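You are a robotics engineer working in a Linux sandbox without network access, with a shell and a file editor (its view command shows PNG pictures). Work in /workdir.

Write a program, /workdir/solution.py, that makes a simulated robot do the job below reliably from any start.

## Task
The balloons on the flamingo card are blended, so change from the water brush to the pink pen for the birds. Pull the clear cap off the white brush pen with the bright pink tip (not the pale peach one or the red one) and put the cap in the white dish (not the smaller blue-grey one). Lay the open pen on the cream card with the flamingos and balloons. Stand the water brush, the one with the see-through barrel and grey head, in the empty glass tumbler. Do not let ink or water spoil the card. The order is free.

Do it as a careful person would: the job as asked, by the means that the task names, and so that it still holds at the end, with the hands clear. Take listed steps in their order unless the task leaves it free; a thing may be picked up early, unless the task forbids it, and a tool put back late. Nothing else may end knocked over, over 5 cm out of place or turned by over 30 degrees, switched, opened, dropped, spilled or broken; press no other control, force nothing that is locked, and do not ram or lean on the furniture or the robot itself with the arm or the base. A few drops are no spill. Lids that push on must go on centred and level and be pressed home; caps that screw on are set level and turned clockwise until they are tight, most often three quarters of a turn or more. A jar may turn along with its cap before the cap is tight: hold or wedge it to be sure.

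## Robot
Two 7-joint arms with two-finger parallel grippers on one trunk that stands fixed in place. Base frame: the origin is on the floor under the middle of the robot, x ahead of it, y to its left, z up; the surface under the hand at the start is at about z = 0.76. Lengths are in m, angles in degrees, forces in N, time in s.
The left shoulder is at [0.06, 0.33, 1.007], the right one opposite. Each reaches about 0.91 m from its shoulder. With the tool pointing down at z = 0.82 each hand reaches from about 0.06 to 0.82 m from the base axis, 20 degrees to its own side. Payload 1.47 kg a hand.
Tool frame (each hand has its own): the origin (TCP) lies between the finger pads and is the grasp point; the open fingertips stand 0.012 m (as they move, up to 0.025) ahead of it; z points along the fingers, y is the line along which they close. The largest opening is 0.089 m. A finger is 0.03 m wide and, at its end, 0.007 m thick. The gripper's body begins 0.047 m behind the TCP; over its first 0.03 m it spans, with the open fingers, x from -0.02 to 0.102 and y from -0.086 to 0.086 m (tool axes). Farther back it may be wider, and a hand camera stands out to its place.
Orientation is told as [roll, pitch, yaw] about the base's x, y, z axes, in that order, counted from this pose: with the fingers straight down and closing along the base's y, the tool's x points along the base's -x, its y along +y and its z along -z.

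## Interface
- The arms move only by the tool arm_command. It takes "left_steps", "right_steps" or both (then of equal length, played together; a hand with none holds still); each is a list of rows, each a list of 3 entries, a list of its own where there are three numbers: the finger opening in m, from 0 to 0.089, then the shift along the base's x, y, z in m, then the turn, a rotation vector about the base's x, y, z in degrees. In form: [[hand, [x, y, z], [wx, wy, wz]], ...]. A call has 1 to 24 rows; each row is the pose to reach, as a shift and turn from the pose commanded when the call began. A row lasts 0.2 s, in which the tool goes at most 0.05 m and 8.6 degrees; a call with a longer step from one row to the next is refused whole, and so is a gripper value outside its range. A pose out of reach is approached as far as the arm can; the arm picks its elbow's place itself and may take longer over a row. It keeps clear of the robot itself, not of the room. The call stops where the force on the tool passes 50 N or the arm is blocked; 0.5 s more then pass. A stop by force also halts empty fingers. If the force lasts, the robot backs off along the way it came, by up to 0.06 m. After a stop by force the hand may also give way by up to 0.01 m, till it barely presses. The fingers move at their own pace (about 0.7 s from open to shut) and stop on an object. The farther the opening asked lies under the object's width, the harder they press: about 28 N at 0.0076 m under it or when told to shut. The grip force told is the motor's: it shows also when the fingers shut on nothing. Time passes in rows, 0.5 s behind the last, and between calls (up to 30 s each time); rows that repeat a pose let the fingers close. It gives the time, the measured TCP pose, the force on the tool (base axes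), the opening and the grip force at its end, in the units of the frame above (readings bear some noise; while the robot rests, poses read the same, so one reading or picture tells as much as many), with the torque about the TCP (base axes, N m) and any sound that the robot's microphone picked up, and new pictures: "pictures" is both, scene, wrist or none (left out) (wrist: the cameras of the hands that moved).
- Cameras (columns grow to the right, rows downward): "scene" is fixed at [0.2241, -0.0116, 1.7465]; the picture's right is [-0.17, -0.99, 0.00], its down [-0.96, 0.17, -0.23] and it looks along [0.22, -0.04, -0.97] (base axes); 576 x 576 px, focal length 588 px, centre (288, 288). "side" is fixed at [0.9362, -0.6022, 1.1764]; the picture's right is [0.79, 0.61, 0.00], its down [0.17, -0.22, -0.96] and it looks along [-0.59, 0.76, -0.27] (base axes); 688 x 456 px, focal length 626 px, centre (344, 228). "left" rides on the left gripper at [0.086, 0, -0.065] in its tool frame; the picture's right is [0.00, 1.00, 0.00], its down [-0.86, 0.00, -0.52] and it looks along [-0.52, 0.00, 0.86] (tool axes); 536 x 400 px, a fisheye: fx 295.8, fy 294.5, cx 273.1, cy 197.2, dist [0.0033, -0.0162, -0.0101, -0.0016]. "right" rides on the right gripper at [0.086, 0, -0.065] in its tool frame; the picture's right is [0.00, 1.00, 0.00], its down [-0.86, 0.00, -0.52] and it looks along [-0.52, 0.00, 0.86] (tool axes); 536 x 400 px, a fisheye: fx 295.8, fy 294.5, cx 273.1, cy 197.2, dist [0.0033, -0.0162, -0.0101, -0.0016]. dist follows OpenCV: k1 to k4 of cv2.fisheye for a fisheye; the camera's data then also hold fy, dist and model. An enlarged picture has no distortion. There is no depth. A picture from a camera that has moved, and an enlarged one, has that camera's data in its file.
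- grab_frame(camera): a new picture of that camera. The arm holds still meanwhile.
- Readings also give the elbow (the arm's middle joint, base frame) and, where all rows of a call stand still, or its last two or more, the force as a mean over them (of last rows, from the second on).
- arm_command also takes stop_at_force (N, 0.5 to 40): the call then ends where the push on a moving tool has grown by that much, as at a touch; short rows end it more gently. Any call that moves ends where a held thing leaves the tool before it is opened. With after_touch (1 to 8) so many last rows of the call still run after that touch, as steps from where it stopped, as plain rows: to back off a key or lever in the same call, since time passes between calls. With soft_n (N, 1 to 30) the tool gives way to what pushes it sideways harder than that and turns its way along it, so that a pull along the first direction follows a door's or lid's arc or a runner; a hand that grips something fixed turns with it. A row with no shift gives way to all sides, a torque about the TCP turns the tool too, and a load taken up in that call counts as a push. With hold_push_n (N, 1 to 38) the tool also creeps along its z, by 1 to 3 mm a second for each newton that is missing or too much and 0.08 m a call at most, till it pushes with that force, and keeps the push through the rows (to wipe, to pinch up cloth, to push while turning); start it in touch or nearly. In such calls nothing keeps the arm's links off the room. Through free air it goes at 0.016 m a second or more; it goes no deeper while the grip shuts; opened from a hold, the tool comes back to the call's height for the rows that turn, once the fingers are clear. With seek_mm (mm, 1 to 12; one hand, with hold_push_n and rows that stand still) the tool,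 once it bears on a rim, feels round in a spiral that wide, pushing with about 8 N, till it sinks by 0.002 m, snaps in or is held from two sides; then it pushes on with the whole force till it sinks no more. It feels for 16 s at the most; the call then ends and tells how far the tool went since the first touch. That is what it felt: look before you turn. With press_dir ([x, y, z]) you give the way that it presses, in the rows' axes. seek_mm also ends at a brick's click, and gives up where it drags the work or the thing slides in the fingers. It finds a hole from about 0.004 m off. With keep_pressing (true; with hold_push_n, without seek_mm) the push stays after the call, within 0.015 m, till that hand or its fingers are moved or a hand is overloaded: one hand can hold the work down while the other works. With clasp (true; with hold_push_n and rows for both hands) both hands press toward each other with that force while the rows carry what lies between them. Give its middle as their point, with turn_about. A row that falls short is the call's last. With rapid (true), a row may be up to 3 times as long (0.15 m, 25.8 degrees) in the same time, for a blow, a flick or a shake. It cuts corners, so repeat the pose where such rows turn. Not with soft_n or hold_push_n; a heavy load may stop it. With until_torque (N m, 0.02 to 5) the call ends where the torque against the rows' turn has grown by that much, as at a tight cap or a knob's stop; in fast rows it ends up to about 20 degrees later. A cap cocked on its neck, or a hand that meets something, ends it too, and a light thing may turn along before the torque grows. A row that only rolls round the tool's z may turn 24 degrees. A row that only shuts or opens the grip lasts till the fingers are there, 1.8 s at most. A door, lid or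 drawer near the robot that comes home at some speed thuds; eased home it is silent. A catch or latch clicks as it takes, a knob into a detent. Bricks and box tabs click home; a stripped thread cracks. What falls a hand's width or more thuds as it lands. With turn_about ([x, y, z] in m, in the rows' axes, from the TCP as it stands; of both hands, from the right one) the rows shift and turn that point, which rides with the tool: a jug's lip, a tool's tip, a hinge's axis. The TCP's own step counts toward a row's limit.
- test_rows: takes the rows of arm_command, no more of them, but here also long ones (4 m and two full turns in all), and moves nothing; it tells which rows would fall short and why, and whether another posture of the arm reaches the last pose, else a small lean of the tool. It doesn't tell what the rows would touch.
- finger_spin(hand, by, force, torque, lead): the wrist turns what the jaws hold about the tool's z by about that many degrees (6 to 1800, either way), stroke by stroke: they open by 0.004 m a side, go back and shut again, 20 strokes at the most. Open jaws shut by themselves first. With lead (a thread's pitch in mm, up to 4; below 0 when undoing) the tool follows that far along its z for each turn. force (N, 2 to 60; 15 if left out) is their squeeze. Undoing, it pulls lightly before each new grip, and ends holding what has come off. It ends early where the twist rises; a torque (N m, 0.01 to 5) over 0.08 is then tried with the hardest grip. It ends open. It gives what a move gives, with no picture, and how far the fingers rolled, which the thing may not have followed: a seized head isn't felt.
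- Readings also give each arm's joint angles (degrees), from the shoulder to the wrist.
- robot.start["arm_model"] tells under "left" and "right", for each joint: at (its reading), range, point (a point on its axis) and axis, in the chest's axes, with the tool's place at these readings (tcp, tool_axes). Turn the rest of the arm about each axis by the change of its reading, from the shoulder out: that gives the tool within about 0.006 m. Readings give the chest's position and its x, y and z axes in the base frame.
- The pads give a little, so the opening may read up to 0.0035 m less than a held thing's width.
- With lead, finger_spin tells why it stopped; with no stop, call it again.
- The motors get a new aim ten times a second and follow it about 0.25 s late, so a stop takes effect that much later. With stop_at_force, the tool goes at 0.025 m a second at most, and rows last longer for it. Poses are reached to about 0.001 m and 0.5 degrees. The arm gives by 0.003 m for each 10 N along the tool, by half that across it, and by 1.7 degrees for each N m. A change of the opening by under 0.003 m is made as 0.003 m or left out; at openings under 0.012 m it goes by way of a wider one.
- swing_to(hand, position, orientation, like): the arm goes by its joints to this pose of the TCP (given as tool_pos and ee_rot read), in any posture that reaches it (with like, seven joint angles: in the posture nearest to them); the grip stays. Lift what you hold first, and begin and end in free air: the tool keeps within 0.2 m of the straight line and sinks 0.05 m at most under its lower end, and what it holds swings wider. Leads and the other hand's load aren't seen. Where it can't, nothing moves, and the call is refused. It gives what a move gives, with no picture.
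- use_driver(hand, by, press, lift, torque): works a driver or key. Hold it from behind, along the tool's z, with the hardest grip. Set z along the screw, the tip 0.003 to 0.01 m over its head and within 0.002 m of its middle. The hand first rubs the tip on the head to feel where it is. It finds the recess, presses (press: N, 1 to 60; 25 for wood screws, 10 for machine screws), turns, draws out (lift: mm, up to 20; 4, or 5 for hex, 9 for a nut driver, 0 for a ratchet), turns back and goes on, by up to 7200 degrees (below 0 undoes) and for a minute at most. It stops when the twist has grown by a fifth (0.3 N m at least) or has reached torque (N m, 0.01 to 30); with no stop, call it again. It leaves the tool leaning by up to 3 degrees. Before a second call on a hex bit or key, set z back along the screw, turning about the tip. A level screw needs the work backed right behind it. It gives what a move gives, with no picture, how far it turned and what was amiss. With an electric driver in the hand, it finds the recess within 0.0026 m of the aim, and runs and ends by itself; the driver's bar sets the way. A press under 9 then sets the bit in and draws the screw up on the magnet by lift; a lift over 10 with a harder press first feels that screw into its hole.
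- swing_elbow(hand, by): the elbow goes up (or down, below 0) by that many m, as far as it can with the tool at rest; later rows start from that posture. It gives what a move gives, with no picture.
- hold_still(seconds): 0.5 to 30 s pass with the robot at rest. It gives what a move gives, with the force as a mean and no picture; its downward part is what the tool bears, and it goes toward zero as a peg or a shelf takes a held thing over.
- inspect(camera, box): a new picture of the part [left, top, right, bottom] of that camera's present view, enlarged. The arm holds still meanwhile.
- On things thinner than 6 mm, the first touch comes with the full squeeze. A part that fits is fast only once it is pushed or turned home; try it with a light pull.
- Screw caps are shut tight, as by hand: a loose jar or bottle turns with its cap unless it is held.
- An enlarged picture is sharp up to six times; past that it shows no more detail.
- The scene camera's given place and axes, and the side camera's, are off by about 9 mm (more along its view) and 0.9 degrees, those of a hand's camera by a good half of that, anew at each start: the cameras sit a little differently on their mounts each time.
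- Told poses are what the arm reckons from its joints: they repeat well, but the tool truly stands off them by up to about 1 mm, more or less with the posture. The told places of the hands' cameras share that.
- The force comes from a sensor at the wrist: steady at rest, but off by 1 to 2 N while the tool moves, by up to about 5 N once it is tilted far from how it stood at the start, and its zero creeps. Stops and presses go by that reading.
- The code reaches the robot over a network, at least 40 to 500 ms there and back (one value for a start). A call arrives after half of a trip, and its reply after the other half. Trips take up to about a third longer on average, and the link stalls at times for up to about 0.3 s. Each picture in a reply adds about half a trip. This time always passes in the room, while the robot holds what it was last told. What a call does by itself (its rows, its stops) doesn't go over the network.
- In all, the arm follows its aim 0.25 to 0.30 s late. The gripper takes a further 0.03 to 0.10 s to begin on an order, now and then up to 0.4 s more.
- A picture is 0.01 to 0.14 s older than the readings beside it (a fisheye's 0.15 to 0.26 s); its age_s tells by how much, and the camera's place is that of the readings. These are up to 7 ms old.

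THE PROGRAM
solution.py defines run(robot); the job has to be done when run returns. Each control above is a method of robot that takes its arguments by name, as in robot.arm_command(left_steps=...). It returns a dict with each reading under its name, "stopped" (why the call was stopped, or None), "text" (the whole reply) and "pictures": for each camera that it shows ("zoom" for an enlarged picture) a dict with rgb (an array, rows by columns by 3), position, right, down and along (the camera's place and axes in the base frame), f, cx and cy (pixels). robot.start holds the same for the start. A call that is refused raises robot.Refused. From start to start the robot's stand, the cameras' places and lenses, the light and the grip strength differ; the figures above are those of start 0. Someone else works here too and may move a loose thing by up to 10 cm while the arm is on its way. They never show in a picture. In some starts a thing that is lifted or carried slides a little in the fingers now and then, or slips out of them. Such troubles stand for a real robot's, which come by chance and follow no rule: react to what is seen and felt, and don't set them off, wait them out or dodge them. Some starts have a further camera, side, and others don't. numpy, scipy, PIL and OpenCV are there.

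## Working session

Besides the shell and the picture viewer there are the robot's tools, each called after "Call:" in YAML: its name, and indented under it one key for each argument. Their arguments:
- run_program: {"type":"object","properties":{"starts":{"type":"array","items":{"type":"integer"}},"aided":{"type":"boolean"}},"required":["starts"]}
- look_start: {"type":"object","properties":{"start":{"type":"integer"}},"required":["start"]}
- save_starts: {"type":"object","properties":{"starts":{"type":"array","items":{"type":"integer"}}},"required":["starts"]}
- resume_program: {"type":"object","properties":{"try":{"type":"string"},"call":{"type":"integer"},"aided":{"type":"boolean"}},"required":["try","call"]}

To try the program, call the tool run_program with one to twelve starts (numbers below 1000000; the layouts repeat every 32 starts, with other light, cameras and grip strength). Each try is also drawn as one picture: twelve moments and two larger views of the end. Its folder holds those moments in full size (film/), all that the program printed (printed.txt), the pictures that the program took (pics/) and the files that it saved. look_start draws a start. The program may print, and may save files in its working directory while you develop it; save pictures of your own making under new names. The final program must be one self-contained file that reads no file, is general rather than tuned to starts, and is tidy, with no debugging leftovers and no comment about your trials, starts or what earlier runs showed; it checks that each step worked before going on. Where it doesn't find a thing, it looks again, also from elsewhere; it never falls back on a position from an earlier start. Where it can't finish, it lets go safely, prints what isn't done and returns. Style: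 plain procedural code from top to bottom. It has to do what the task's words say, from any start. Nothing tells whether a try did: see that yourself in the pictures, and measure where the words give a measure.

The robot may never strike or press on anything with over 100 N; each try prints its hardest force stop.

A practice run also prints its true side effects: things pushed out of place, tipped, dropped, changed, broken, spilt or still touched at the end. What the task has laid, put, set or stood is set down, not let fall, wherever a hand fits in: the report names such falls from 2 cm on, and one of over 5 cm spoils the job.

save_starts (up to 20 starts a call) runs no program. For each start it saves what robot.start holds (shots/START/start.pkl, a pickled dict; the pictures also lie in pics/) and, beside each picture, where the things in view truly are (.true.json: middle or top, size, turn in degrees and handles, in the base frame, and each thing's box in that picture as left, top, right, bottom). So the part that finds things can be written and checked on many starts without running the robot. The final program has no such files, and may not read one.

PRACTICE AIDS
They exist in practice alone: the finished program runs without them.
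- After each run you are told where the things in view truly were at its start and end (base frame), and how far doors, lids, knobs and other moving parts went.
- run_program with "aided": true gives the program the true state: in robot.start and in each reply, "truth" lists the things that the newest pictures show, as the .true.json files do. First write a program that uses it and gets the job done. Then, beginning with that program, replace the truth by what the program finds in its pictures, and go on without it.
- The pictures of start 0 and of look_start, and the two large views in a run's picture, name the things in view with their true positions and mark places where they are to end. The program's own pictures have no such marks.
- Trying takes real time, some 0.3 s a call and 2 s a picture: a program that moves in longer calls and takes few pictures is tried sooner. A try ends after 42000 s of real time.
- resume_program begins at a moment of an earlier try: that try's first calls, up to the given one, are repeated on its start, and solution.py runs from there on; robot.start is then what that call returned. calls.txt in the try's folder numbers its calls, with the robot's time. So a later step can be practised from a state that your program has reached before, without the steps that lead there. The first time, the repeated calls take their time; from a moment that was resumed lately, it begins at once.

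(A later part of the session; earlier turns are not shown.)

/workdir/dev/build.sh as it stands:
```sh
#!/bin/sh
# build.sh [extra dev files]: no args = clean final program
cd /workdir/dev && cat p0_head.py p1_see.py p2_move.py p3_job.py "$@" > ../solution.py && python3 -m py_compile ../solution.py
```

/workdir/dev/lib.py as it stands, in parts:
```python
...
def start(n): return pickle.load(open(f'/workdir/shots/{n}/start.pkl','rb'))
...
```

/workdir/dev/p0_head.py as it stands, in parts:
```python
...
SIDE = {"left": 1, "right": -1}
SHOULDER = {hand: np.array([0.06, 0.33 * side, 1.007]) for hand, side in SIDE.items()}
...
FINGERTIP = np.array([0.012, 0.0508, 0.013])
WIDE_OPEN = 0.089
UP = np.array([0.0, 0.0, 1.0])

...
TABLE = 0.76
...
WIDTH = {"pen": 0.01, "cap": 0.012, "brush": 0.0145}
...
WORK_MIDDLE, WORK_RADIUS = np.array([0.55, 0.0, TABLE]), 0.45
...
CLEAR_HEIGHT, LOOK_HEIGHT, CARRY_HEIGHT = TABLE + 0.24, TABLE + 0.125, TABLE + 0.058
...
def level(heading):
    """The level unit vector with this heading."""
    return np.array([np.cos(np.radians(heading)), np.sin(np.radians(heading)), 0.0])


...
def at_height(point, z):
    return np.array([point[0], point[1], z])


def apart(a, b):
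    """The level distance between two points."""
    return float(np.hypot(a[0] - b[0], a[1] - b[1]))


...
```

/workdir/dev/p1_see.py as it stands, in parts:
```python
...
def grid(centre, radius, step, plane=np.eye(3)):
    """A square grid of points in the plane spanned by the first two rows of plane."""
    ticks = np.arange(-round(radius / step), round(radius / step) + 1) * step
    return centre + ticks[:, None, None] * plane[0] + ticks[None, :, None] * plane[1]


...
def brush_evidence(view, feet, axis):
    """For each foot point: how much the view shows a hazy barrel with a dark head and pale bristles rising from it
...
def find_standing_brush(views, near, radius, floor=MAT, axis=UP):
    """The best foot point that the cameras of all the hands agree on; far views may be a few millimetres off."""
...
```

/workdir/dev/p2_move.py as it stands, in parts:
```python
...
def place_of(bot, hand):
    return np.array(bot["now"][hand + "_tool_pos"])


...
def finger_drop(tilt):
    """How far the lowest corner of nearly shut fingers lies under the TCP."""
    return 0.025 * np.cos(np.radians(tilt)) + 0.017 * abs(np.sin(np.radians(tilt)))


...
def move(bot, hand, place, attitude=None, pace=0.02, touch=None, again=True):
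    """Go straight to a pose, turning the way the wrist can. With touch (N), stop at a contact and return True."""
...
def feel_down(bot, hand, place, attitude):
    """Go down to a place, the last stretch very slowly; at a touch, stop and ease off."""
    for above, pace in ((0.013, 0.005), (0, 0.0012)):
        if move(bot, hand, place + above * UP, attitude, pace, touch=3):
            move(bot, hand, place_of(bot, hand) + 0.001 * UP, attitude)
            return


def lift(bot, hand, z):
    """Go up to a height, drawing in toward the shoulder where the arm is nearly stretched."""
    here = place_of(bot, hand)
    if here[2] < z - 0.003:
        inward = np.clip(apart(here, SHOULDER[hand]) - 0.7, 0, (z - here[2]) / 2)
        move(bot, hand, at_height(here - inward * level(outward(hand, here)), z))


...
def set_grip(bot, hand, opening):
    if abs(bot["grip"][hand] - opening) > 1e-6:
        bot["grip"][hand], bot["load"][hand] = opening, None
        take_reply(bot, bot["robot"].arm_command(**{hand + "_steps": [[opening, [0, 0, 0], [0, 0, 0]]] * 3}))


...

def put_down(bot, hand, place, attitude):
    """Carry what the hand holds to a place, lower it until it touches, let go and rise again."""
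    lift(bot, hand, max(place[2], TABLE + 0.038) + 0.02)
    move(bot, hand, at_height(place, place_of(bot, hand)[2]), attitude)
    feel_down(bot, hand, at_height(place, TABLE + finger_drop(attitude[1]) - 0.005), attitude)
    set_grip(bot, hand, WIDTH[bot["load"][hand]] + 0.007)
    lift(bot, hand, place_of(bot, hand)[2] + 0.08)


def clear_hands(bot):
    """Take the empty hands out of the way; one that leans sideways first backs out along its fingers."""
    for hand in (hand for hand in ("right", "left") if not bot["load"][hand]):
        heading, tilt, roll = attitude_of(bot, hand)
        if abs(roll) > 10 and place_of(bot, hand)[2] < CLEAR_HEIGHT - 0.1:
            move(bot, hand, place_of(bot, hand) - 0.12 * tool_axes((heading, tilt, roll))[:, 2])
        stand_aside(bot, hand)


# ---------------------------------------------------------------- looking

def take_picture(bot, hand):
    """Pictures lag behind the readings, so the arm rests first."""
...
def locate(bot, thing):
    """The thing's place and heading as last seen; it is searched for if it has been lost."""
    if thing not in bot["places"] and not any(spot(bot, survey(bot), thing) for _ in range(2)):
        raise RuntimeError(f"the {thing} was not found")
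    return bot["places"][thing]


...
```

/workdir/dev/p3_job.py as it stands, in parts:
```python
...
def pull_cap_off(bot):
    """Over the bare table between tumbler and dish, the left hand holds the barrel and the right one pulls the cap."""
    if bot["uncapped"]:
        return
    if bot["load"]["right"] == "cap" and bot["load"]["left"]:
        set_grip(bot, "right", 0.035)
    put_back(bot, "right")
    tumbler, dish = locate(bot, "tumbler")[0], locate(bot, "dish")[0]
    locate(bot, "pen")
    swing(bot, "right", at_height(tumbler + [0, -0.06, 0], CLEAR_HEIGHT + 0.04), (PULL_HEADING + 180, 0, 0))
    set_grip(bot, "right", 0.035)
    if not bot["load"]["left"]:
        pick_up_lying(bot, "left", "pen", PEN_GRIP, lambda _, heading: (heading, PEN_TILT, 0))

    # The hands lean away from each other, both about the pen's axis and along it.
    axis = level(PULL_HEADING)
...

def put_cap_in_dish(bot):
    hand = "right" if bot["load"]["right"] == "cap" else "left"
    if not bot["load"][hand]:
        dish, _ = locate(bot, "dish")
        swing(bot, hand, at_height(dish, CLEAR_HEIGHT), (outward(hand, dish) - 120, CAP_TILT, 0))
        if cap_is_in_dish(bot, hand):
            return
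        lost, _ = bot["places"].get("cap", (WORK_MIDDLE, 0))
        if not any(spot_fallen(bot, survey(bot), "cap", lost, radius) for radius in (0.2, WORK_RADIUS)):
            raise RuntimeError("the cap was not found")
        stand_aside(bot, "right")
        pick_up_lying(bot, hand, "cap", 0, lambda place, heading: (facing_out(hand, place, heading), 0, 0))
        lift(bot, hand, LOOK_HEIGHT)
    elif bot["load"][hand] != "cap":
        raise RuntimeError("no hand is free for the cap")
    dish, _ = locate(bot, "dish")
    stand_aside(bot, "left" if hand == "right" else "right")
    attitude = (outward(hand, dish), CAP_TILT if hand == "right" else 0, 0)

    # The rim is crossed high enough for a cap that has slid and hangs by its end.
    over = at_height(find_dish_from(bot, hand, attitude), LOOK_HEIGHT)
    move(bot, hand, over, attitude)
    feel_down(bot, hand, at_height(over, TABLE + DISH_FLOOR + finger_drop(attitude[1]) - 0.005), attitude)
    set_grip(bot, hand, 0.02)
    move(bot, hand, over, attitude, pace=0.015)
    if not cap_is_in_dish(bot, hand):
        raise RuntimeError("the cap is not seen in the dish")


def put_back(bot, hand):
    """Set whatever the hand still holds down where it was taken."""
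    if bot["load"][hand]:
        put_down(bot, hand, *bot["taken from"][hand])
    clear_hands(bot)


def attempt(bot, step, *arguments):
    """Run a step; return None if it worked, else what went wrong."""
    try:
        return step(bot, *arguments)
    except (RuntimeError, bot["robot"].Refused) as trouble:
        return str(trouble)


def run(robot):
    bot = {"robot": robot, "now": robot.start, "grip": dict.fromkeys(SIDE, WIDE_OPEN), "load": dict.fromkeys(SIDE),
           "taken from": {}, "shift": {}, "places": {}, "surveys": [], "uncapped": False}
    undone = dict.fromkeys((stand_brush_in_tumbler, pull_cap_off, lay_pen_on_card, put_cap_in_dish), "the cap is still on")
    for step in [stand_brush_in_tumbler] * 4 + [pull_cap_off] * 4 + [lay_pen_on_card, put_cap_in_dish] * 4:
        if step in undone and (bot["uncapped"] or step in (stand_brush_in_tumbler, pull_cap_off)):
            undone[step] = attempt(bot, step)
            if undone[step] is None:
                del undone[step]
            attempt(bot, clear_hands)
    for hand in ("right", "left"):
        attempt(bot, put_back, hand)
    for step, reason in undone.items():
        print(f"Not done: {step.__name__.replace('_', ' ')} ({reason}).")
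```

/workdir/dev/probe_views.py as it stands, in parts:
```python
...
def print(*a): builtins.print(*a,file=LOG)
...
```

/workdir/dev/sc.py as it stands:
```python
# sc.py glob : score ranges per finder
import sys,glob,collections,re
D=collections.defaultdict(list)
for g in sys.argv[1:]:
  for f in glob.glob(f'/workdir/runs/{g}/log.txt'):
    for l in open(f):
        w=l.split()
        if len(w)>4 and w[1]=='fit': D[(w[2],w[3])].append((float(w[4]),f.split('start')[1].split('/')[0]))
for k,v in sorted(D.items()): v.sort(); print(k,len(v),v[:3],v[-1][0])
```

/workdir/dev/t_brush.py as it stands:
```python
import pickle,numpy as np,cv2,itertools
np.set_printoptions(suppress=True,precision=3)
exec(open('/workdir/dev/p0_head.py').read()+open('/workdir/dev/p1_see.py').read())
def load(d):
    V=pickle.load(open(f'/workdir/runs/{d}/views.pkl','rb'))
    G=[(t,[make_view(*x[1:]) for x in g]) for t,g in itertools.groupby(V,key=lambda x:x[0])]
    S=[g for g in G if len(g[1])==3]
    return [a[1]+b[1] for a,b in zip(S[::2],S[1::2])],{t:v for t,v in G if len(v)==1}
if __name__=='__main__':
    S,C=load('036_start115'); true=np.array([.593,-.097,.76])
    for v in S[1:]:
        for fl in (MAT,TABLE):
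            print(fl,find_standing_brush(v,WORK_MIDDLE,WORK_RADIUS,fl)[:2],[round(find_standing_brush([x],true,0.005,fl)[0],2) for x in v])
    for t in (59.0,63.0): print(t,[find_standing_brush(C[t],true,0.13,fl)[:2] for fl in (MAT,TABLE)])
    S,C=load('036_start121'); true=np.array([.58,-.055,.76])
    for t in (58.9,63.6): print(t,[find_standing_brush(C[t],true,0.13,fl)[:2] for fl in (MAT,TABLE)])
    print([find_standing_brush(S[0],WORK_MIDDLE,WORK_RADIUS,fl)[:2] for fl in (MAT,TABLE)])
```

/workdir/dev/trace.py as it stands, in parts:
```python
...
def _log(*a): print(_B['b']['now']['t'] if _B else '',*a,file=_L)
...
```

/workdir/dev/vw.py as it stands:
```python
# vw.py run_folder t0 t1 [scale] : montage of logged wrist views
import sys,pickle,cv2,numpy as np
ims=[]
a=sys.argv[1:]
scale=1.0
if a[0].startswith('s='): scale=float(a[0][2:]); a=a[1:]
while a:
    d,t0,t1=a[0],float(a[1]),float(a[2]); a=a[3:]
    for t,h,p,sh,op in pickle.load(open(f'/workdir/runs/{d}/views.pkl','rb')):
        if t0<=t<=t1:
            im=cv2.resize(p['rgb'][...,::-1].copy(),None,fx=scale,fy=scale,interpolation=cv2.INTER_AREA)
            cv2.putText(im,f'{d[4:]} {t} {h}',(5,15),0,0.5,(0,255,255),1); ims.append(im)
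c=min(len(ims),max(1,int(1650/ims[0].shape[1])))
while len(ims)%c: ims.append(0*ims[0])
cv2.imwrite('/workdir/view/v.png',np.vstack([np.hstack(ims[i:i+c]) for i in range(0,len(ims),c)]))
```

View /workdir/view/v.png

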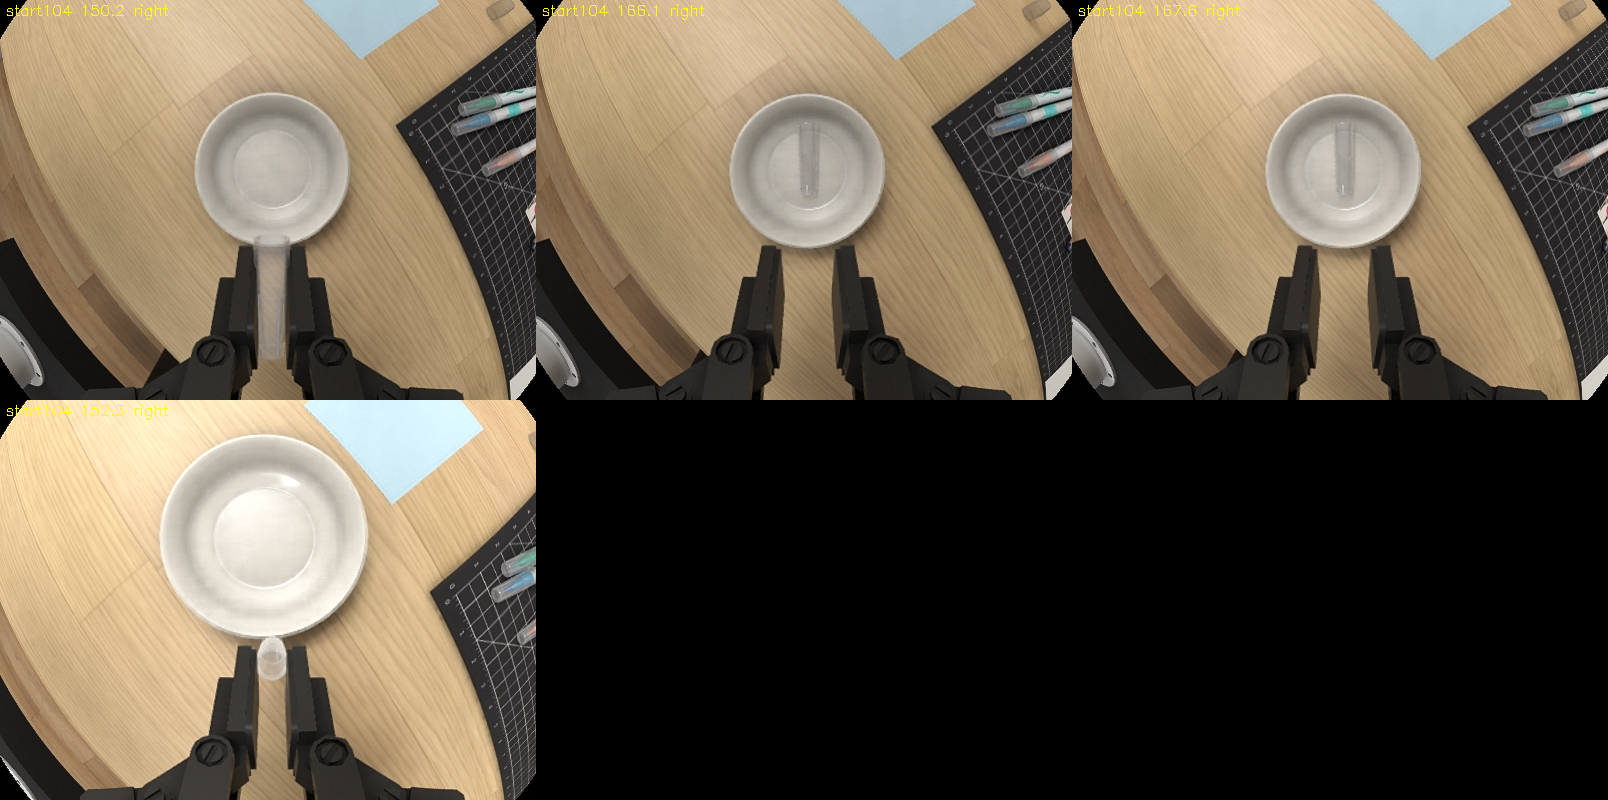

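```bash
cd /workdir; cat > dev/x_moved.py <<'E'


# ---- DEV: each thing is once believed 5-10 cm off when the arm goes for it
_hi=home_in; _DONE=set(); _RNG=[]
def home_in(bot,hand,thing,*a,**k):
    if not _RNG: _RNG.append(np.random.default_rng(int(bot['robot'].start['pictures']['left']['rgb'].sum())))
    if thing not in _DONE:
        _DONE.add(thing); p,h=bot['places'][thing]
        for _ in range(50):
            d=_RNG[0].uniform(0.05,0.1)*level(_RNG[0].uniform(0,360))
            if apart(p+d,SHOULDER[hand])<max(0.74,apart(p,SHOULDER[hand])): break
        bot['places'][thing]=(p+d,h); _log('** MOVED',thing,-d)
    return _hi(bot,hand,thing,*a,**k)
E
dev/build.sh trace.py x_moved.py
```

```text
(no output)
```

Call:
run_program:
  starts: [113,112,115,121]
  aided: true

```text
start 113: the program ran to its end; ended at 248 s after 136 calls; force stops 0; side effects: none; picture: runs/040_start113/film.png
truly, at the start (base frame, m): foxglove brush pen middle [0.384, 0.044, 0.765], turned -90.0 degrees; flamingo card middle [0.719, 0.002, 0.765], its own corners [[0.657, 0.035, 0.765], [0.668, -0.047, 0.765], [0.78, -0.031, 0.765], [0.769, 0.05, 0.765]], 100% lying open; water brush middle [0.615, -0.105, 0.813], turned -90.0 degrees; tumbler middle [0.475, -0.19, 0.806], turned -90.0 degrees; brush head middle [0.615, -0.105, 0.881], turned -90.0 degrees; pen cap middle [0.33, 0.055, 0.766], turned -90.0 degrees; bead dish middle [0.475, 0.21, 0.776], turned -90.0 degrees; blank white card middle [0.617, -0.266, 0.765], its own corners [[0.575, -0.322, 0.765], [0.657, -0.323, 0.765], [0.659, -0.21, 0.765], [0.577, -0.209, 0.765]], 100% lying open
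truly, at the end (base frame, m): foxglove brush pen middle [0.719, 0.002, 0.77], turned -165.0 degrees; flamingo card middle [0.719, 0.002, 0.765], its own corners [[0.657, 0.035, 0.765], [0.668, -0.047, 0.765], [0.781, -0.031, 0.765], [0.769, 0.05, 0.765]], 100% lying open; water brush middle [0.475, -0.19, 0.82], turned -89.0 degrees; tumbler middle [0.475, -0.19, 0.806], turned -90.0 degrees; gift box lid middle [0.635, 0.43, 0.788], turned -94.0 degrees; sponge middle [0.63, -0.425, 0.776]; gift box middle [0.635, 0.43, 0.776], turned -94.0 degrees; brush head middle [0.475, -0.19, 0.888], turned -89.0 degrees; measuring jug middle [0.77, 0.68, 0.832], turned 10.0 degrees; rubber stamp middle [0.755, 0.51, 0.772], turned -86.0 degrees; embossing folder middle [0.771, -0.7, 0.813], turned to -0.0 degrees (shut 0.0, open 104.0); rubber stamp middle [0.755, 0.435, 0.772], turned -91.0 degrees; press bed middle [0.775, -0.7, 0.807], slid to 0.0 (shut 0.0, open 0.235); blue card middle [0.635, 0.285, 0.76], its own corners [[0.576, 0.322, 0.76], [0.581, 0.24, 0.76], [0.694, 0.248, 0.76], [0.689, 0.33, 0.76]], 100% lying open; blank white card middle [0.617, -0.266, 0.765], its own corners [[0.575, -0.322, 0.765], [0.657, -0.323, 0.765], [0.659, -0.21, 0.765], [0.577, -0.209, 0.765]], 100% lying open; bead dish middle [0.475, 0.21, 0.776], turned -90.0 degrees
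truly, parts that move: embossing folder turns from 0 (shut) to 104 (open) degrees: -0 at the start, -0 to -0 on the way, -0 at the end; press bed slides from 0 (shut) to 235 (open) mm: 0 at the start, 0 to 0 on the way, 0 at the end
['the standing brush is no longer where it was seen']

start 112: the program ran to its end; ended at 281 s after 163 calls; force stops 0; side effects: none; picture: runs/040_start112/film.png
truly, at the start (base frame, m): foxglove brush pen middle [0.434, 0.044, 0.765], turned -90.0 degrees; flamingo card middle [0.769, 0.002, 0.765], its own corners [[0.707, 0.035, 0.765], [0.718, -0.047, 0.765], [0.83, -0.031, 0.765], [0.819, 0.05, 0.765]], 100% lying open; water brush middle [0.665, -0.105, 0.813], turned -90.0 degrees; tumbler middle [0.525, -0.19, 0.806], turned -90.0 degrees; pen cap middle [0.38, 0.055, 0.766], turned -90.0 degrees; bead dish middle [0.525, 0.21, 0.776], turned -90.0 degrees; brush head middle [0.665, -0.105, 0.881], turned -90.0 degrees
truly, at the end (base frame, m): foxglove brush pen middle [0.769, 0.008, 0.77], turned 103.0 degrees; flamingo card middle [0.769, 0.001, 0.765], its own corners [[0.707, 0.034, 0.765], [0.718, -0.047, 0.765], [0.83, -0.031, 0.765], [0.819, 0.05, 0.765]], 100% lying open; water brush middle [0.523, -0.19, 0.82], turned -90.0 degrees; tumbler middle [0.525, -0.19, 0.806], turned -90.0 degrees; gift box lid middle [0.685, 0.43, 0.788], turned -94.0 degrees; sponge middle [0.68, -0.425, 0.776]; gift box middle [0.685, 0.43, 0.776], turned -94.0 degrees; brush head middle [0.523, -0.19, 0.888], turned -90.0 degrees; measuring jug middle [0.82, 0.68, 0.832], turned 10.0 degrees; bead dish middle [0.525, 0.21, 0.776], turned -90.0 degrees; pen cap middle [0.523, 0.208, 0.772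], turned 140.0 degrees
['the standing brush is no longer where it was seen', 'the pen is no longer where it was seen']

start 115: the program ran to its end; ended at 279 s after 156 calls; force stops 0; side effects: none; picture: runs/040_start115/film.png
truly, at the start (base frame, m): foxglove brush pen middle [0.434, 0.094, 0.765], turned -90.0 degrees; flamingo card middle [0.769, 0.052, 0.765], its own corners [[0.707, 0.085, 0.765], [0.718, 0.003, 0.765], [0.83, 0.019, 0.765], [0.819, 0.1, 0.765]], 100% lying open; water brush middle [0.665, -0.055, 0.813], turned -90.0 degrees; tumbler middle [0.525, -0.14, 0.806], turned -90.0 degrees; brush head middle [0.665, -0.055, 0.881], turned -90.0 degrees; pen cap middle [0.38, 0.105, 0.766], turned -90.0 degrees; blank white card middle [0.667, -0.216, 0.765], its own corners [[0.625, -0.272, 0.765], [0.707, -0.273, 0.765], [0.709, -0.16, 0.765], [0.627, -0.159, 0.765]], 100% lying open; bead dish middle [0.525, 0.26, 0.776], turned -90.0 degrees; sponge middle [0.68, -0.375, 0.776]
truly, at the end (base frame, m): foxglove brush pen middle [0.766, 0.053, 0.77], turned 175.0 degrees; flamingo card middle [0.769, 0.052, 0.765], its own corners [[0.707, 0.085, 0.765], [0.718, 0.003, 0.765], [0.83, 0.019, 0.765], [0.819, 0.1, 0.765]], 100% lying open; water brush middle [0.524, -0.14, 0.82], turned -90.0 degrees; tumbler middle [0.525, -0.14, 0.806], turned -90.0 degrees; gift box lid middle [0.685, 0.48, 0.788], turned -94.0 degrees; gift box middle [0.685, 0.48, 0.776], turned -94.0 degrees; sponge middle [0.68, -0.375, 0.776]; bead dish middle [0.525, 0.26, 0.776], turned -90.0 degrees; pen cap middle [0.521, 0.257, 0.772], turned 144.0 degrees; blue card middle [0.685, 0.335, 0.76], its own corners [[0.626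, 0.372, 0.76], [0.631, 0.29, 0.76], [0.744, 0.298, 0.76], [0.739, 0.38, 0.76]], 100% lying open; brush head middle [0.524, -0.14, 0.888], turned -90.0 degrees
['the standing brush is no longer where it was seen', 'the water brush was not found']

start 121: the program ran to its end; ended at 237 s after 136 calls; force stops 0; side effects: none; picture: runs/040_start121/film.png
truly, at the start (base frame, m): foxglove brush pen middle [0.434, 0.144, 0.765], turned -90.0 degrees; flamingo card middle [0.769, 0.102, 0.765], its own corners [[0.707, 0.135, 0.765], [0.718, 0.053, 0.765], [0.83, 0.069, 0.765], [0.819, 0.15, 0.765]], 100% lying open; water brush middle [0.665, -0.005, 0.813], turned -90.0 degrees; tumbler middle [0.525, -0.09, 0.806], turned -90.0 degrees; pen cap middle [0.38, 0.155, 0.766], turned -90.0 degrees; bead dish middle [0.525, 0.31, 0.776], turned -90.0 degrees; brush head middle [0.665, -0.005, 0.881], turned -90.0 degrees; pen cap middle [0.686, 0.246, 0.771], turned -105.0 degrees; pen cap middle [0.696, 0.2, 0.771], turned -103.0 degrees; pen cap middle [0.703, 0.254, 0.771], turned 72.0 degrees
truly, at the end (base frame, m): foxglove brush pen middle [0.77, 0.102, 0.77], turned -180.0 degrees; flamingo card middle [0.769, 0.102, 0.765], its own corners [[0.707, 0.135, 0.765], [0.718, 0.053, 0.765], [0.831, 0.069, 0.765], [0.819, 0.15, 0.765]], 100% lying open; water brush middle [0.525, -0.09, 0.82], turned -90.0 degrees; tumbler middle [0.525, -0.09, 0.806], turned -90.0 degrees; gift box lid middle [0.685, 0.53, 0.788], turned -94.0 degrees; gift box middle [0.685, 0.53, 0.776], turned -94.0 degrees; bead dish middle [0.525, 0.31, 0.776], turned -90.0 degrees; pen cap middle [0.524, 0.307, 0.772], turned 146.0 degrees; blue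 card middle [0.685, 0.385, 0.76], its own corners [[0.626, 0.422, 0.76], [0.631, 0.34, 0.76], [0.744, 0.348, 0.76], [0.739, 0.43, 0.76]], 100% lying open; sponge middle [0.68, -0.325, 0.776]; embossing folder middle [0.821, -0.6, 0.813], turned to -0.0 degrees (shut 0.0, open 104.0)
truly, parts that move: embossing folder turns from 0 (shut) to 104 (open) degrees: -0 at the start, -0 to -0 on the way, -0 at the end; press bed slides from 0 (shut) to 235 (open) mm: 0 at the start, 0 to 0 on the way, 0 at the end; heat tool switch slides from 0 (shut) to 8 (open) mm: 0 at the start, 0 to 0 on the way, 0 at the end
['the standing brush is no longer where it was seen']
```

```bash
cd /workdir; grep -E "standing [0-9]" runs/040_*/log.txt | cut -c1-130; python3 dev/sc.py 'runs/03[3-9]*' ; grep -h "fit card_shape 1" runs/040_*/log.txt
```

```text
runs/040_start112/log.txt:16.7 fit standing 6 0.88 [ 0.665 -0.107  0.765]
runs/040_start112/log.txt:38.0 fit standing 1 0.58 [ 0.627 -0.136  0.765]
runs/040_start112/log.txt:63.2 fit standing 6 0.87 [ 0.665 -0.107  0.765]
runs/040_start112/log.txt:85.7 fit standing 1 0.79 [ 0.666 -0.106  0.765]
runs/040_start113/log.txt:17.3 fit standing 6 0.88 [ 0.613 -0.103  0.765]
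runs/040_start113/log.txt:40.0 fit standing 1 0.57 [ 0.682 -0.037  0.765]
runs/040_start113/log.txt:69.4 fit standing 6 0.87 [ 0.614 -0.103  0.765]
runs/040_start113/log.txt:91.8 fit standing 1 0.85 [ 0.616 -0.105  0.765]
runs/040_start115/log.txt:17.0 fit standing 6 0.88 [ 0.668 -0.055  0.765]
runs/040_start115/log.txt:38.4 fit standing 1 0.49 [ 0.67  -0.115  0.765]
runs/040_start115/log.txt:67.0 fit standing 6 0.52 [0.757 0.012 0.765]
runs/040_start115/log.txt:104.8 fit standing 6 0.89 [ 0.669 -0.055  0.765]
runs/040_start115/log.txt:126.6 fit standing 1 0.83 [ 0.665 -0.056  0.765]
runs/040_start121/log.txt:16.7 fit standing 6 0.91 [ 0.666 -0.006  0.765]
runs/040_start121/log.txt:39.3 fit standing 1 0.68 [ 0.716 -0.004  0.765]
runs/040_start121/log.txt:65.0 fit standing 6 0.86 [ 0.667 -0.007  0.765]
runs/040_start121/log.txt:88.5 fit standing 1 0.81 [ 0.667 -0.005  0.765]
229.0 fit card_shape 1 0.89 [0.768 0.    0.765] 9.0
232.9 fit card_shape 1 0.75 [0.77  0.002 0.765] 8.0
194.3 fit card_shape 1 0.76 [0.719 0.002 0.765] 8.0
198.3 fit card_shape 1 0.76 [0.719 0.002 0.765] 8.0
227.3 fit card_shape 1 0.75 [0.768 0.053 0.765] 9.0
231.4 fit card_shape 1 0.74 [0.768 0.053 0.765] 8.0
186.0 fit card_shape 1 0.9 [0.77  0.102 0.765] 8.0
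189.8 fit card_shape 1 0.76 [0.771 0.103 0.765] 8.0
```

```bash
cd /workdir/dev; cat sc.py; python3 - <<'E'
from t_brush import *
S,C=load('040_start115'); true=np.array([.667,-.055,.765])
for v in S:
    print(find_standing_brush(v,WORK_MIDDLE,WORK_RADIUS)[:2],find_standing_brush(v,true,0.01)[:2],[round(find_standing_brush([x],true,0.005)[0],2) for x in v])
    print([ [round(float(z),2) for z in np.array(brush_evidence(x,grid(true,0.002,0.001),UP))[:,2,2]] for x in v])
E
cd ..; python3 dev/vw.py 040_start115 45 70
```

```text
# sc.py glob : score ranges per finder
import sys,glob,collections,re
D=collections.defaultdict(list)
for g in sys.argv[1:]:
  for f in glob.glob(f'/workdir/runs/{g}/log.txt'):
    for l in open(f):
        w=l.split()
        if len(w)>4 and w[1]=='fit': D[(w[2],w[3])].append((float(w[4]),f.split('start')[1].split('/')[0]))
for k,v in sorted(D.items()): v.sort(); print(k,len(v),v[:3],v[-1][0])
(0.8841079806474702, array([ 0.668, -0.055,  0.765])) (0.8841079806474702, array([ 0.668, -0.055,  0.765])) [0.88, 0.91, 0.46, 0.86, 0.3, 0.3]
[[-0.1, 1.0], [-0.1, 1.0], [-0.69, 0.0], [-0.11, 1.0], [-0.32, 0.0], [-0.8, 0.0]]
(0.5217793835183618, array([0.757, 0.012, 0.765])) (0.5116417796583339, array([ 0.668, -0.058,  0.765])) [0.3, 0.36, 0.3, 0.82, 0.84, 0.87]
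[[-0.81, 0.0], [-0.05, 0.0], [-0.99, 0.0], [-0.13, 1.0], [-0.04, 0.0], [-0.07, 1.0]]
(0.8946475762698182, array([ 0.669, -0.055,  0.765])) (0.8946475762698182, array([ 0.669, -0.055,  0.765])) [0.89, 0.9, 0.46, 0.87, 0.3, 0.3]
[[-0.06, 1.0], [-0.08, 1.0], [-0.46, 0.0], [-0.07, 1.0], [-0.34, 0.0], [-0.8, 0.0]]
```

View /workdir/view/v.png

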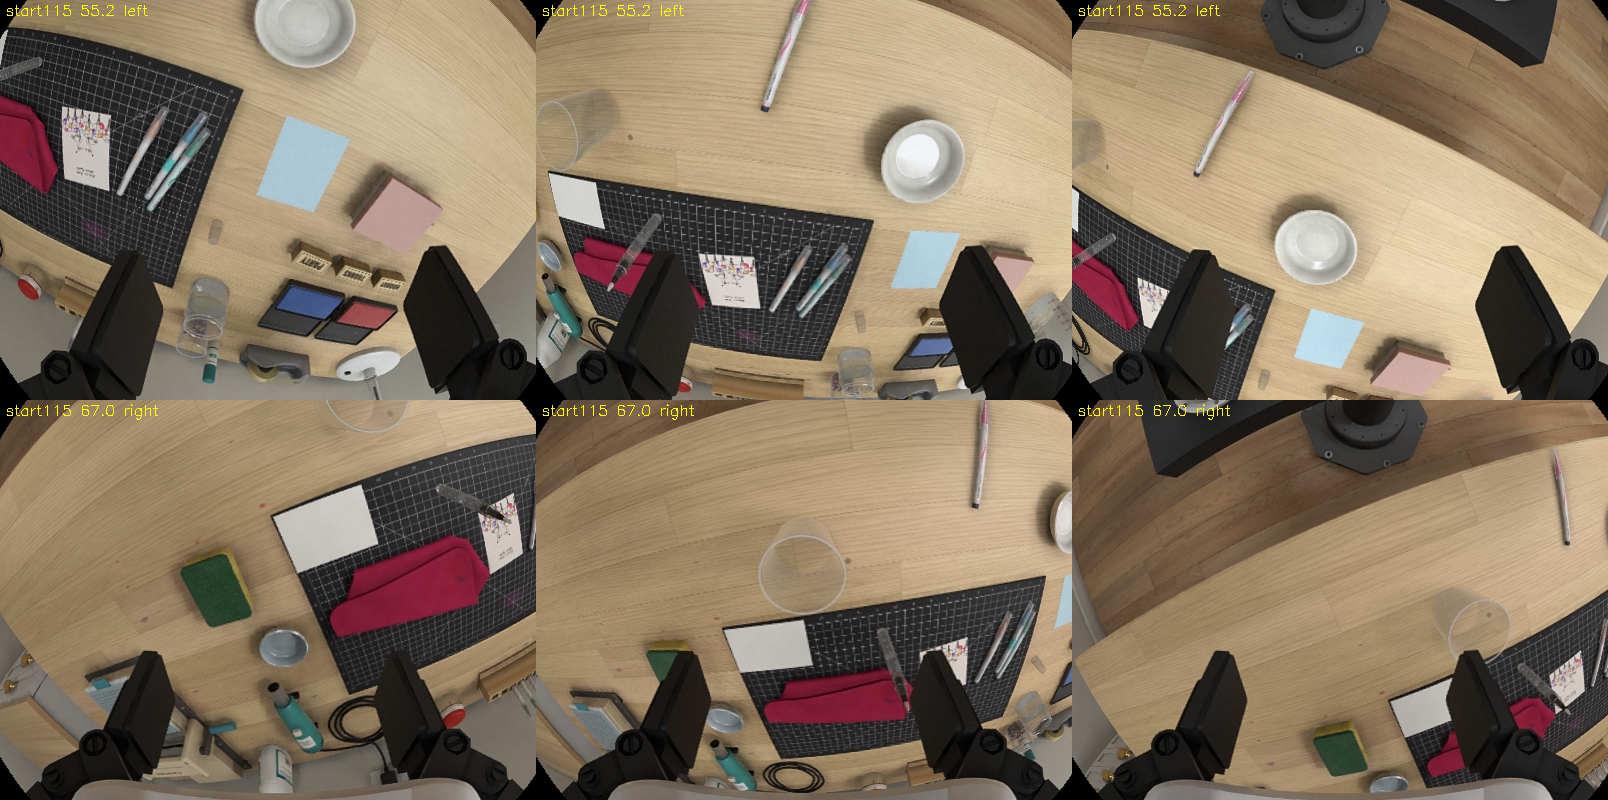

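```bash
cd /workdir; python3 dev/sc.py '03[3-9]*' '040*'; python3 - <<'E'
s=open('dev/p3_job.py').read()
s=s.replace('''    if bot["load"]["right"] == "cap" and bot["load"]["left"]:
        set_grip(bot, "right", 0.035)
    put_back(bot, "right")
''','''    put_back(bot, "right")
''')
s=s.replace('''def put_cap_in_dish(bot):
''','''def put_cap_in_dish(bot):
    if bot["load"]["right"] and apart(locate(bot, "dish")[0], SHOULDER["right"]) > REACH:
        put_back(bot, "right")
''')
s=s[:s.index('def put_back')]+'''def attempt(bot, step, *arguments):
    """Run a step; return None if it worked, else what went wrong."""
    try:
        return step(bot, *arguments)
    except (RuntimeError, bot["robot"].Refused) as trouble:
        return str(trouble)


def work_through(bot, steps):
    """Try the steps in turn, each until it has worked or failed four times; return their last troubles."""
    troubles = dict.fromkeys(steps, "not tried")
    for step in steps * 4:
        if troubles[step]:
            troubles[step] = attempt(bot, step)
            attempt(bot, clear_hands)
    return troubles


def run(robot):
    bot = {"robot": robot, "now": robot.start, "grip": dict.fromkeys(SIDE, WIDE_OPEN), "load": dict.fromkeys(SIDE),
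           "taken from": {}, "shift": {}, "places": {}, "surveys": [], "uncapped": False}
    troubles = work_through(bot, [stand_brush_in_tumbler])
    troubles.update(work_through(bot, [pull_cap_off]))
    if bot["uncapped"]:
        troubles.update(work_through(bot, [lay_pen_on_card, put_cap_in_dish]))
    else:
        troubles.update(dict.fromkeys([lay_pen_on_card, put_cap_in_dish], "the cap is still on"))
    for hand in ("right", "left"):
        attempt(bot, put_back, hand)
    for step, trouble in troubles.items():
        if trouble:
            print(f"Not done: {step.__name__.replace('_', ' ')} ({trouble}).")
'''
open('dev/p3_job.py','w').write(s)
m=open('dev/p2_move.py').read()
old=m[m.index('def put_down'):m.index('def clear_hands')]
m=m.replace(old,'')
m=m.replace('''

# ---------------------------------------------------------------- looking''','''

def put_back(bot, hand):
    """Set what the hand still holds down where it was taken; a cap that sits on the held pen is just let go."""
    if bot["load"][hand] == "cap" and bot["load"]["left"] == "pen" and not bot["uncapped"]:
        set_grip(bot, hand, 0.035)
    elif bot["load"][hand]:
        place, attitude = bot["taken from"][hand]
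        lift(bot, hand, max(place[2] + 0.02, CARRY_HEIGHT))
        move(bot, hand, at_height(place, place_of(bot, hand)[2]), attitude)
        feel_down(bot, hand, at_height(place, TABLE + finger_drop(attitude[1]) - 0.005), attitude)
        set_grip(bot, hand, WIDTH[bot["load"][hand]] + 0.007)
    clear_hands(bot)


# ---------------------------------------------------------------- looking''')
open('dev/p2_move.py','w').write(m)
h=open('dev/p0_head.py').read()
h=h.replace("WIDE_OPEN = 0.089\n","WIDE_OPEN, REACH = 0.089, 0.815\n")
open('dev/p0_head.py','w').write(h)
E
cat > dev/x_fall.py <<'E'


_run3=run
def run(robot):
    global REACH
    if robot.start['pictures']['left']['rgb'].sum()%2: REACH=0.5; print('far dish')
    else: globals()['pull_apart']=lambda b,a,d:20; print('tight')
    _run3(robot)
E
dev/build.sh trace.py x_fall.py
```

```text
('cap_on_white_shape', '1') 24 [(0.85, '113'), (0.86, '115'), (0.89, '121')] 1.0
('cap_shape', '1') 3 [(0.92, '121'), (0.93, '114'), (0.93, '115')] 0.93
('cap_shape', '6') 11 [(0.03, '114'), (0.05, '115'), (0.08, '121')] 0.9
('card_shape', '1') 39 [(0.73, '115'), (0.73, '115'), (0.73, '115')] 0.9
('card_shape', '6') 60 [(0.89, '113'), (0.9, '110'), (0.9, '112')] 0.96
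('dish_shape', '1') 61 [(0.56, '113'), (0.56, '121'), (0.58, '102')] 0.96
('dish_shape', '6') 60 [(0.93, '104'), (0.93, '110'), (0.93, '123')] 0.95
('in_tumbler', '1') 67 [(0.37, '121'), (0.41, '101'), (0.43, '115')] 0.79
('lying_brush_shape', '1') 14 [(0.64, '115'), (0.83, '117'), (0.84, '117')] 0.95
('lying_brush_shape', '6') 26 [(0.07, '112'), (0.09, '121'), (0.11, '115')] 0.96
('pen_shape', '1') 88 [(0.73, '112'), (0.91, '115'), (0.92, '115')] 0.97
('pen_shape', '6') 65 [(0.95, '113'), (0.95, '113'), (0.95, '113')] 0.97
('pen_tip_shape', '1') 35 [(0.94, '112'), (0.95, '102'), (0.95, '104')] 0.96
('standing', '1') 46 [(0.49, '115'), (0.57, '113'), (0.58, '112')] 0.87
('standing', '6') 50 [(0.52, '115'), (0.65, '115'), (0.65, '115')] 0.91
('tumbler_shape', '1') 103 [(0.81, '112'), (0.86, '115'), (0.86, '119')] 0.97
('tumbler_shape', '6') 60 [(0.95, '115'), (0.95, '115'), (0.95, '123')] 0.97
('uneven', '1') 15 [(0.039, '117'), (0.04, '117'), (0.042, '113')] 0.054
```

Call:
run_program:
  starts: [113,121,115,112]
  aided: true

```text
start 113: the program ran to its end; ended at 230 s after 129 calls; force stops 0; side effects: none; picture: runs/041_start113/film.png
truly, at the start (base frame, m): foxglove brush pen middle [0.384, 0.044, 0.765], turned -90.0 degrees; flamingo card middle [0.719, 0.002, 0.765], its own corners [[0.657, 0.035, 0.765], [0.668, -0.047, 0.765], [0.78, -0.031, 0.765], [0.769, 0.05, 0.765]], 100% lying open; water brush middle [0.615, -0.105, 0.813], turned -90.0 degrees; tumbler middle [0.475, -0.19, 0.806], turned -90.0 degrees; brush head middle [0.615, -0.105, 0.881], turned -90.0 degrees; pen cap middle [0.33, 0.055, 0.766], turned -90.0 degrees; bead dish middle [0.475, 0.21, 0.776], turned -90.0 degrees; blank white card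 middle [0.617, -0.266, 0.765], its own corners [[0.575, -0.322, 0.765], [0.657, -0.323, 0.765], [0.659, -0.21, 0.765], [0.577, -0.209, 0.765]], 100% lying open
truly, at the end (base frame, m): foxglove brush pen middle [0.434, 0.047, 0.766], turned -60.0 degrees; flamingo card middle [0.719, 0.002, 0.765], its own corners [[0.657, 0.035, 0.765], [0.668, -0.047, 0.765], [0.78, -0.031, 0.765], [0.769, 0.05, 0.765]], 100% lying open; water brush middle [0.475, -0.191, 0.82], turned -90.0 degrees; tumbler middle [0.475, -0.19, 0.806], turned -90.0 degrees; gift box lid middle [0.635, 0.43, 0.788], turned -94.0 degrees; sponge middle [0.63, -0.425, 0.776]; gift box middle [0.635, 0.43, 0.776], turned -94.0 degrees; brush head middle [0.475, -0.191, 0.888], turned -90.0 degrees; measuring jug middle [0.77, 0.68, 0.832], turned 10.0 degrees; rubber stamp middle [0.755, 0.51, 0.772], turned -86.0 degrees; embossing folder middle [0.771, -0.7, 0.813], turned to -0.0 degrees (shut 0.0, open 104.0); rubber stamp middle [0.755, 0.435, 0.772], turned -91.0 degrees; press bed middle [0.775, -0.7, 0.807], slid to 0.0 (shut 0.0, open 0.235); blank white card middle [0.617, -0.266, 0.765], its own corners [[0.575, -0.322, 0.765], [0.657, -0.323, 0.765], [0.659, -0.21, 0.765], [0.577, -0.209, 0.765]], 100% lying open; blue card middle [0.635, 0.285, 0.76], its own corners [[0.576, 0.322, 0.76], [0.581, 0.24, 0.76], [0.694, 0.248, 0.76], [0.689, 0.33, 0.76]], 100% lying open; bead dish middle [0.475, 0.21, 0.776], turned -90.0 degrees
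truly, parts that move: embossing folder turns from 0 (shut) to 104 (open) degrees: -0 at the start, -0 to -0 on the way, -0 at the end; press bed slides from 0 (shut) to 235 (open) mm: 0 at the start, 0 to 0 on the way, 0 at the end
tight
Not done: pull cap off (the fingers slid before the cap came loose).
Not done: lay pen on card (the cap is still on).
Not done: put cap in dish (the cap is still on).
['the fingers slid before the cap came loose', 'the fingers slid before the cap came loose', 'the fingers slid before the cap came loose', 'the fingers slid before the cap came loose']

start 121: the program ran to its end; ended at 260 s after 147 calls; force stops 0; side effects: none; picture: runs/041_start121/film.png
truly, at the start (base frame, m): foxglove brush pen middle [0.434, 0.144, 0.765], turned -90.0 degrees; flamingo card middle [0.769, 0.102, 0.765], its own corners [[0.707, 0.135, 0.765], [0.718, 0.053, 0.765], [0.83, 0.069, 0.765], [0.819, 0.15, 0.765]], 100% lying open; water brush middle [0.665, -0.005, 0.813], turned -90.0 degrees; tumbler middle [0.525, -0.09, 0.806], turned -90.0 degrees; pen cap middle [0.38, 0.155, 0.766], turned -90.0 degrees; bead dish middle [0.525, 0.31, 0.776], turned -90.0 degrees; brush head middle [0.665, -0.005, 0.881], turned -90.0 degrees; pen cap middle [0.686, 0.246, 0.771], turned -105.0 degrees; pen cap middle [0.696, 0.2, 0.771], turned -103.0 degrees; pen cap middle [0.703, 0.254, 0.771], turned 72.0 degrees
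truly, at the end (base frame, m): foxglove brush pen middle [0.769, 0.105, 0.77], turned 99.0 degrees; flamingo card middle [0.769, 0.102, 0.765], its own corners [[0.707, 0.135, 0.765], [0.718, 0.053, 0.765], [0.83, 0.069, 0.765], [0.819, 0.15, 0.765]], 100% lying open; water brush middle [0.524, -0.09, 0.82], turned -89.0 degrees; tumbler middle [0.525, -0.09, 0.806], turned -90.0 degrees; gift box lid middle [0.685, 0.53, 0.788], turned -94.0 degrees; gift box middle [0.685, 0.53, 0.776], turned -94.0 degrees; bead dish middle [0.525, 0.31, 0.776], turned -90.0 degrees; pen cap middle [0.528, 0.309, 0.772], turned 88.0 degrees; blue card middle [0.685, 0.385, 0.76], its own corners [[0.626, 0.422, 0.76], [0.631, 0.34, 0.76], [0.744, 0.348, 0.76], [0.739, 0.43, 0.76]], 100% lying open; sponge middle [0.68, -0.325, 0.776]; embossing folder middle [0.821, -0.6, 0.813], turned to -0.0 degrees (shut 0.0, open 104.0)
truly, parts that move: embossing folder turns from 0 (shut) to 104 (open) degrees: -0 at the start, -0 to -0 on the way, -0 at the end; press bed slides from 0 (shut) to 235 (open) mm: 0 at the start, 0 to 0 on the way, 0 at the end
far dish

start 115: the program ran to its end; ended at 221 s after 129 calls; force stops 0; side effects: none; picture: runs/041_start115/film.png
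truly, at the start (base frame, m): foxglove brush pen middle [0.434, 0.094, 0.765], turned -90.0 degrees; flamingo card middle [0.769, 0.052, 0.765], its own corners [[0.707, 0.085, 0.765], [0.718, 0.003, 0.765], [0.83, 0.019, 0.765], [0.819, 0.1, 0.765]], 100% lying open; water brush middle [0.665, -0.055, 0.813], turned -90.0 degrees; tumbler middle [0.525, -0.14, 0.806], turned -90.0 degrees; brush head middle [0.665, -0.055, 0.881], turned -90.0 degrees; pen cap middle [0.38, 0.105, 0.766], turned -90.0 degrees; blank white card middle [0.667, -0.216, 0.765], its own corners [[0.625, -0.272, 0.765], [0.707, -0.273, 0.765], [0.709, -0.16, 0.765], [0.627, -0.159, 0.765]], 100% lying open; bead dish middle [0.525, 0.26, 0.776], turned -90.0 degrees; sponge middle [0.68, -0.375, 0.776]
truly, at the end (base frame, m): foxglove brush pen middle [0.485, 0.1, 0.766], turned -52.0 degrees; flamingo card middle [0.769, 0.052, 0.765], its own corners [[0.707, 0.085, 0.765], [0.718, 0.003, 0.765], [0.83, 0.019, 0.765], [0.819, 0.1, 0.765]], 100% lying open; water brush middle [0.525, -0.14, 0.82], turned -90.0 degrees; tumbler middle [0.525, -0.14, 0.806], turned -90.0 degrees; gift box lid middle [0.685, 0.48, 0.788], turned -94.0 degrees; gift box middle [0.685, 0.48, 0.776], turned -94.0 degrees; sponge middle [0.68, -0.375, 0.776]; bead dish middle [0.525, 0.26, 0.776], turned -90.0 degrees; blue card middle [0.685, 0.335, 0.76], its own corners [[0.626, 0.372, 0.76], [0.631, 0.29, 0.76], [0.744, 0.298, 0.76], [0.739, 0.38, 0.76]], 100% lying open; brush head middle [0.525, -0.14, 0.888], turned -90.0 degrees
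tight
Not done: pull cap off (the fingers slid before the cap came loose).
Not done: lay pen on card (the cap is still on).
Not done: put cap in dish (the cap is still on).
['the fingers slid before the cap came loose', 'the fingers slid before the cap came loose', 'the fingers slid before the cap came loose', 'the fingers slid before the cap came loose']

start 112: the program ran to its end; ended at 254 s after 147 calls; force stops 0; side effects: none; picture: runs/041_start112/film.png
truly, at the start (base frame, m): foxglove brush pen middle [0.434, 0.044, 0.765], turned -90.0 degrees; flamingo card middle [0.769, 0.002, 0.765], its own corners [[0.707, 0.035, 0.765], [0.718, -0.047, 0.765], [0.83, -0.031, 0.765], [0.819, 0.05, 0.765]], 100% lying open; water brush middle [0.665, -0.105, 0.813], turned -90.0 degrees; tumbler middle [0.525, -0.19, 0.806], turned -90.0 degrees; pen cap middle [0.38, 0.055, 0.766], turned -90.0 degrees; bead dish middle [0.525, 0.21, 0.776], turned -90.0 degrees; brush head middle [0.665, -0.105, 0.881], turned -90.0 degrees
truly, at the end (base frame, m): foxglove brush pen middle [0.77, 0.003, 0.77], turned -177.0 degrees; flamingo card middle [0.769, 0.002, 0.765], its own corners [[0.707, 0.035, 0.765], [0.718, -0.047, 0.765], [0.831, -0.031, 0.765], [0.819, 0.05, 0.765]], 100% lying open; water brush middle [0.524, -0.191, 0.82], turned -90.0 degrees; tumbler middle [0.525, -0.19, 0.806], turned -90.0 degrees; gift box lid middle [0.685, 0.43, 0.788], turned -94.0 degrees; sponge middle [0.68, -0.425, 0.776]; gift box middle [0.685, 0.43, 0.776], turned -94.0 degrees; brush head middle [0.524, -0.191, 0.888], turned -90.0 degrees; measuring jug middle [0.82, 0.68, 0.832], turned 10.0 degrees; pen cap middle [0.526, 0.21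, 0.772], turned -119.0 degrees; bead dish middle [0.525, 0.21, 0.776], turned -90.0 degrees
far dish
```

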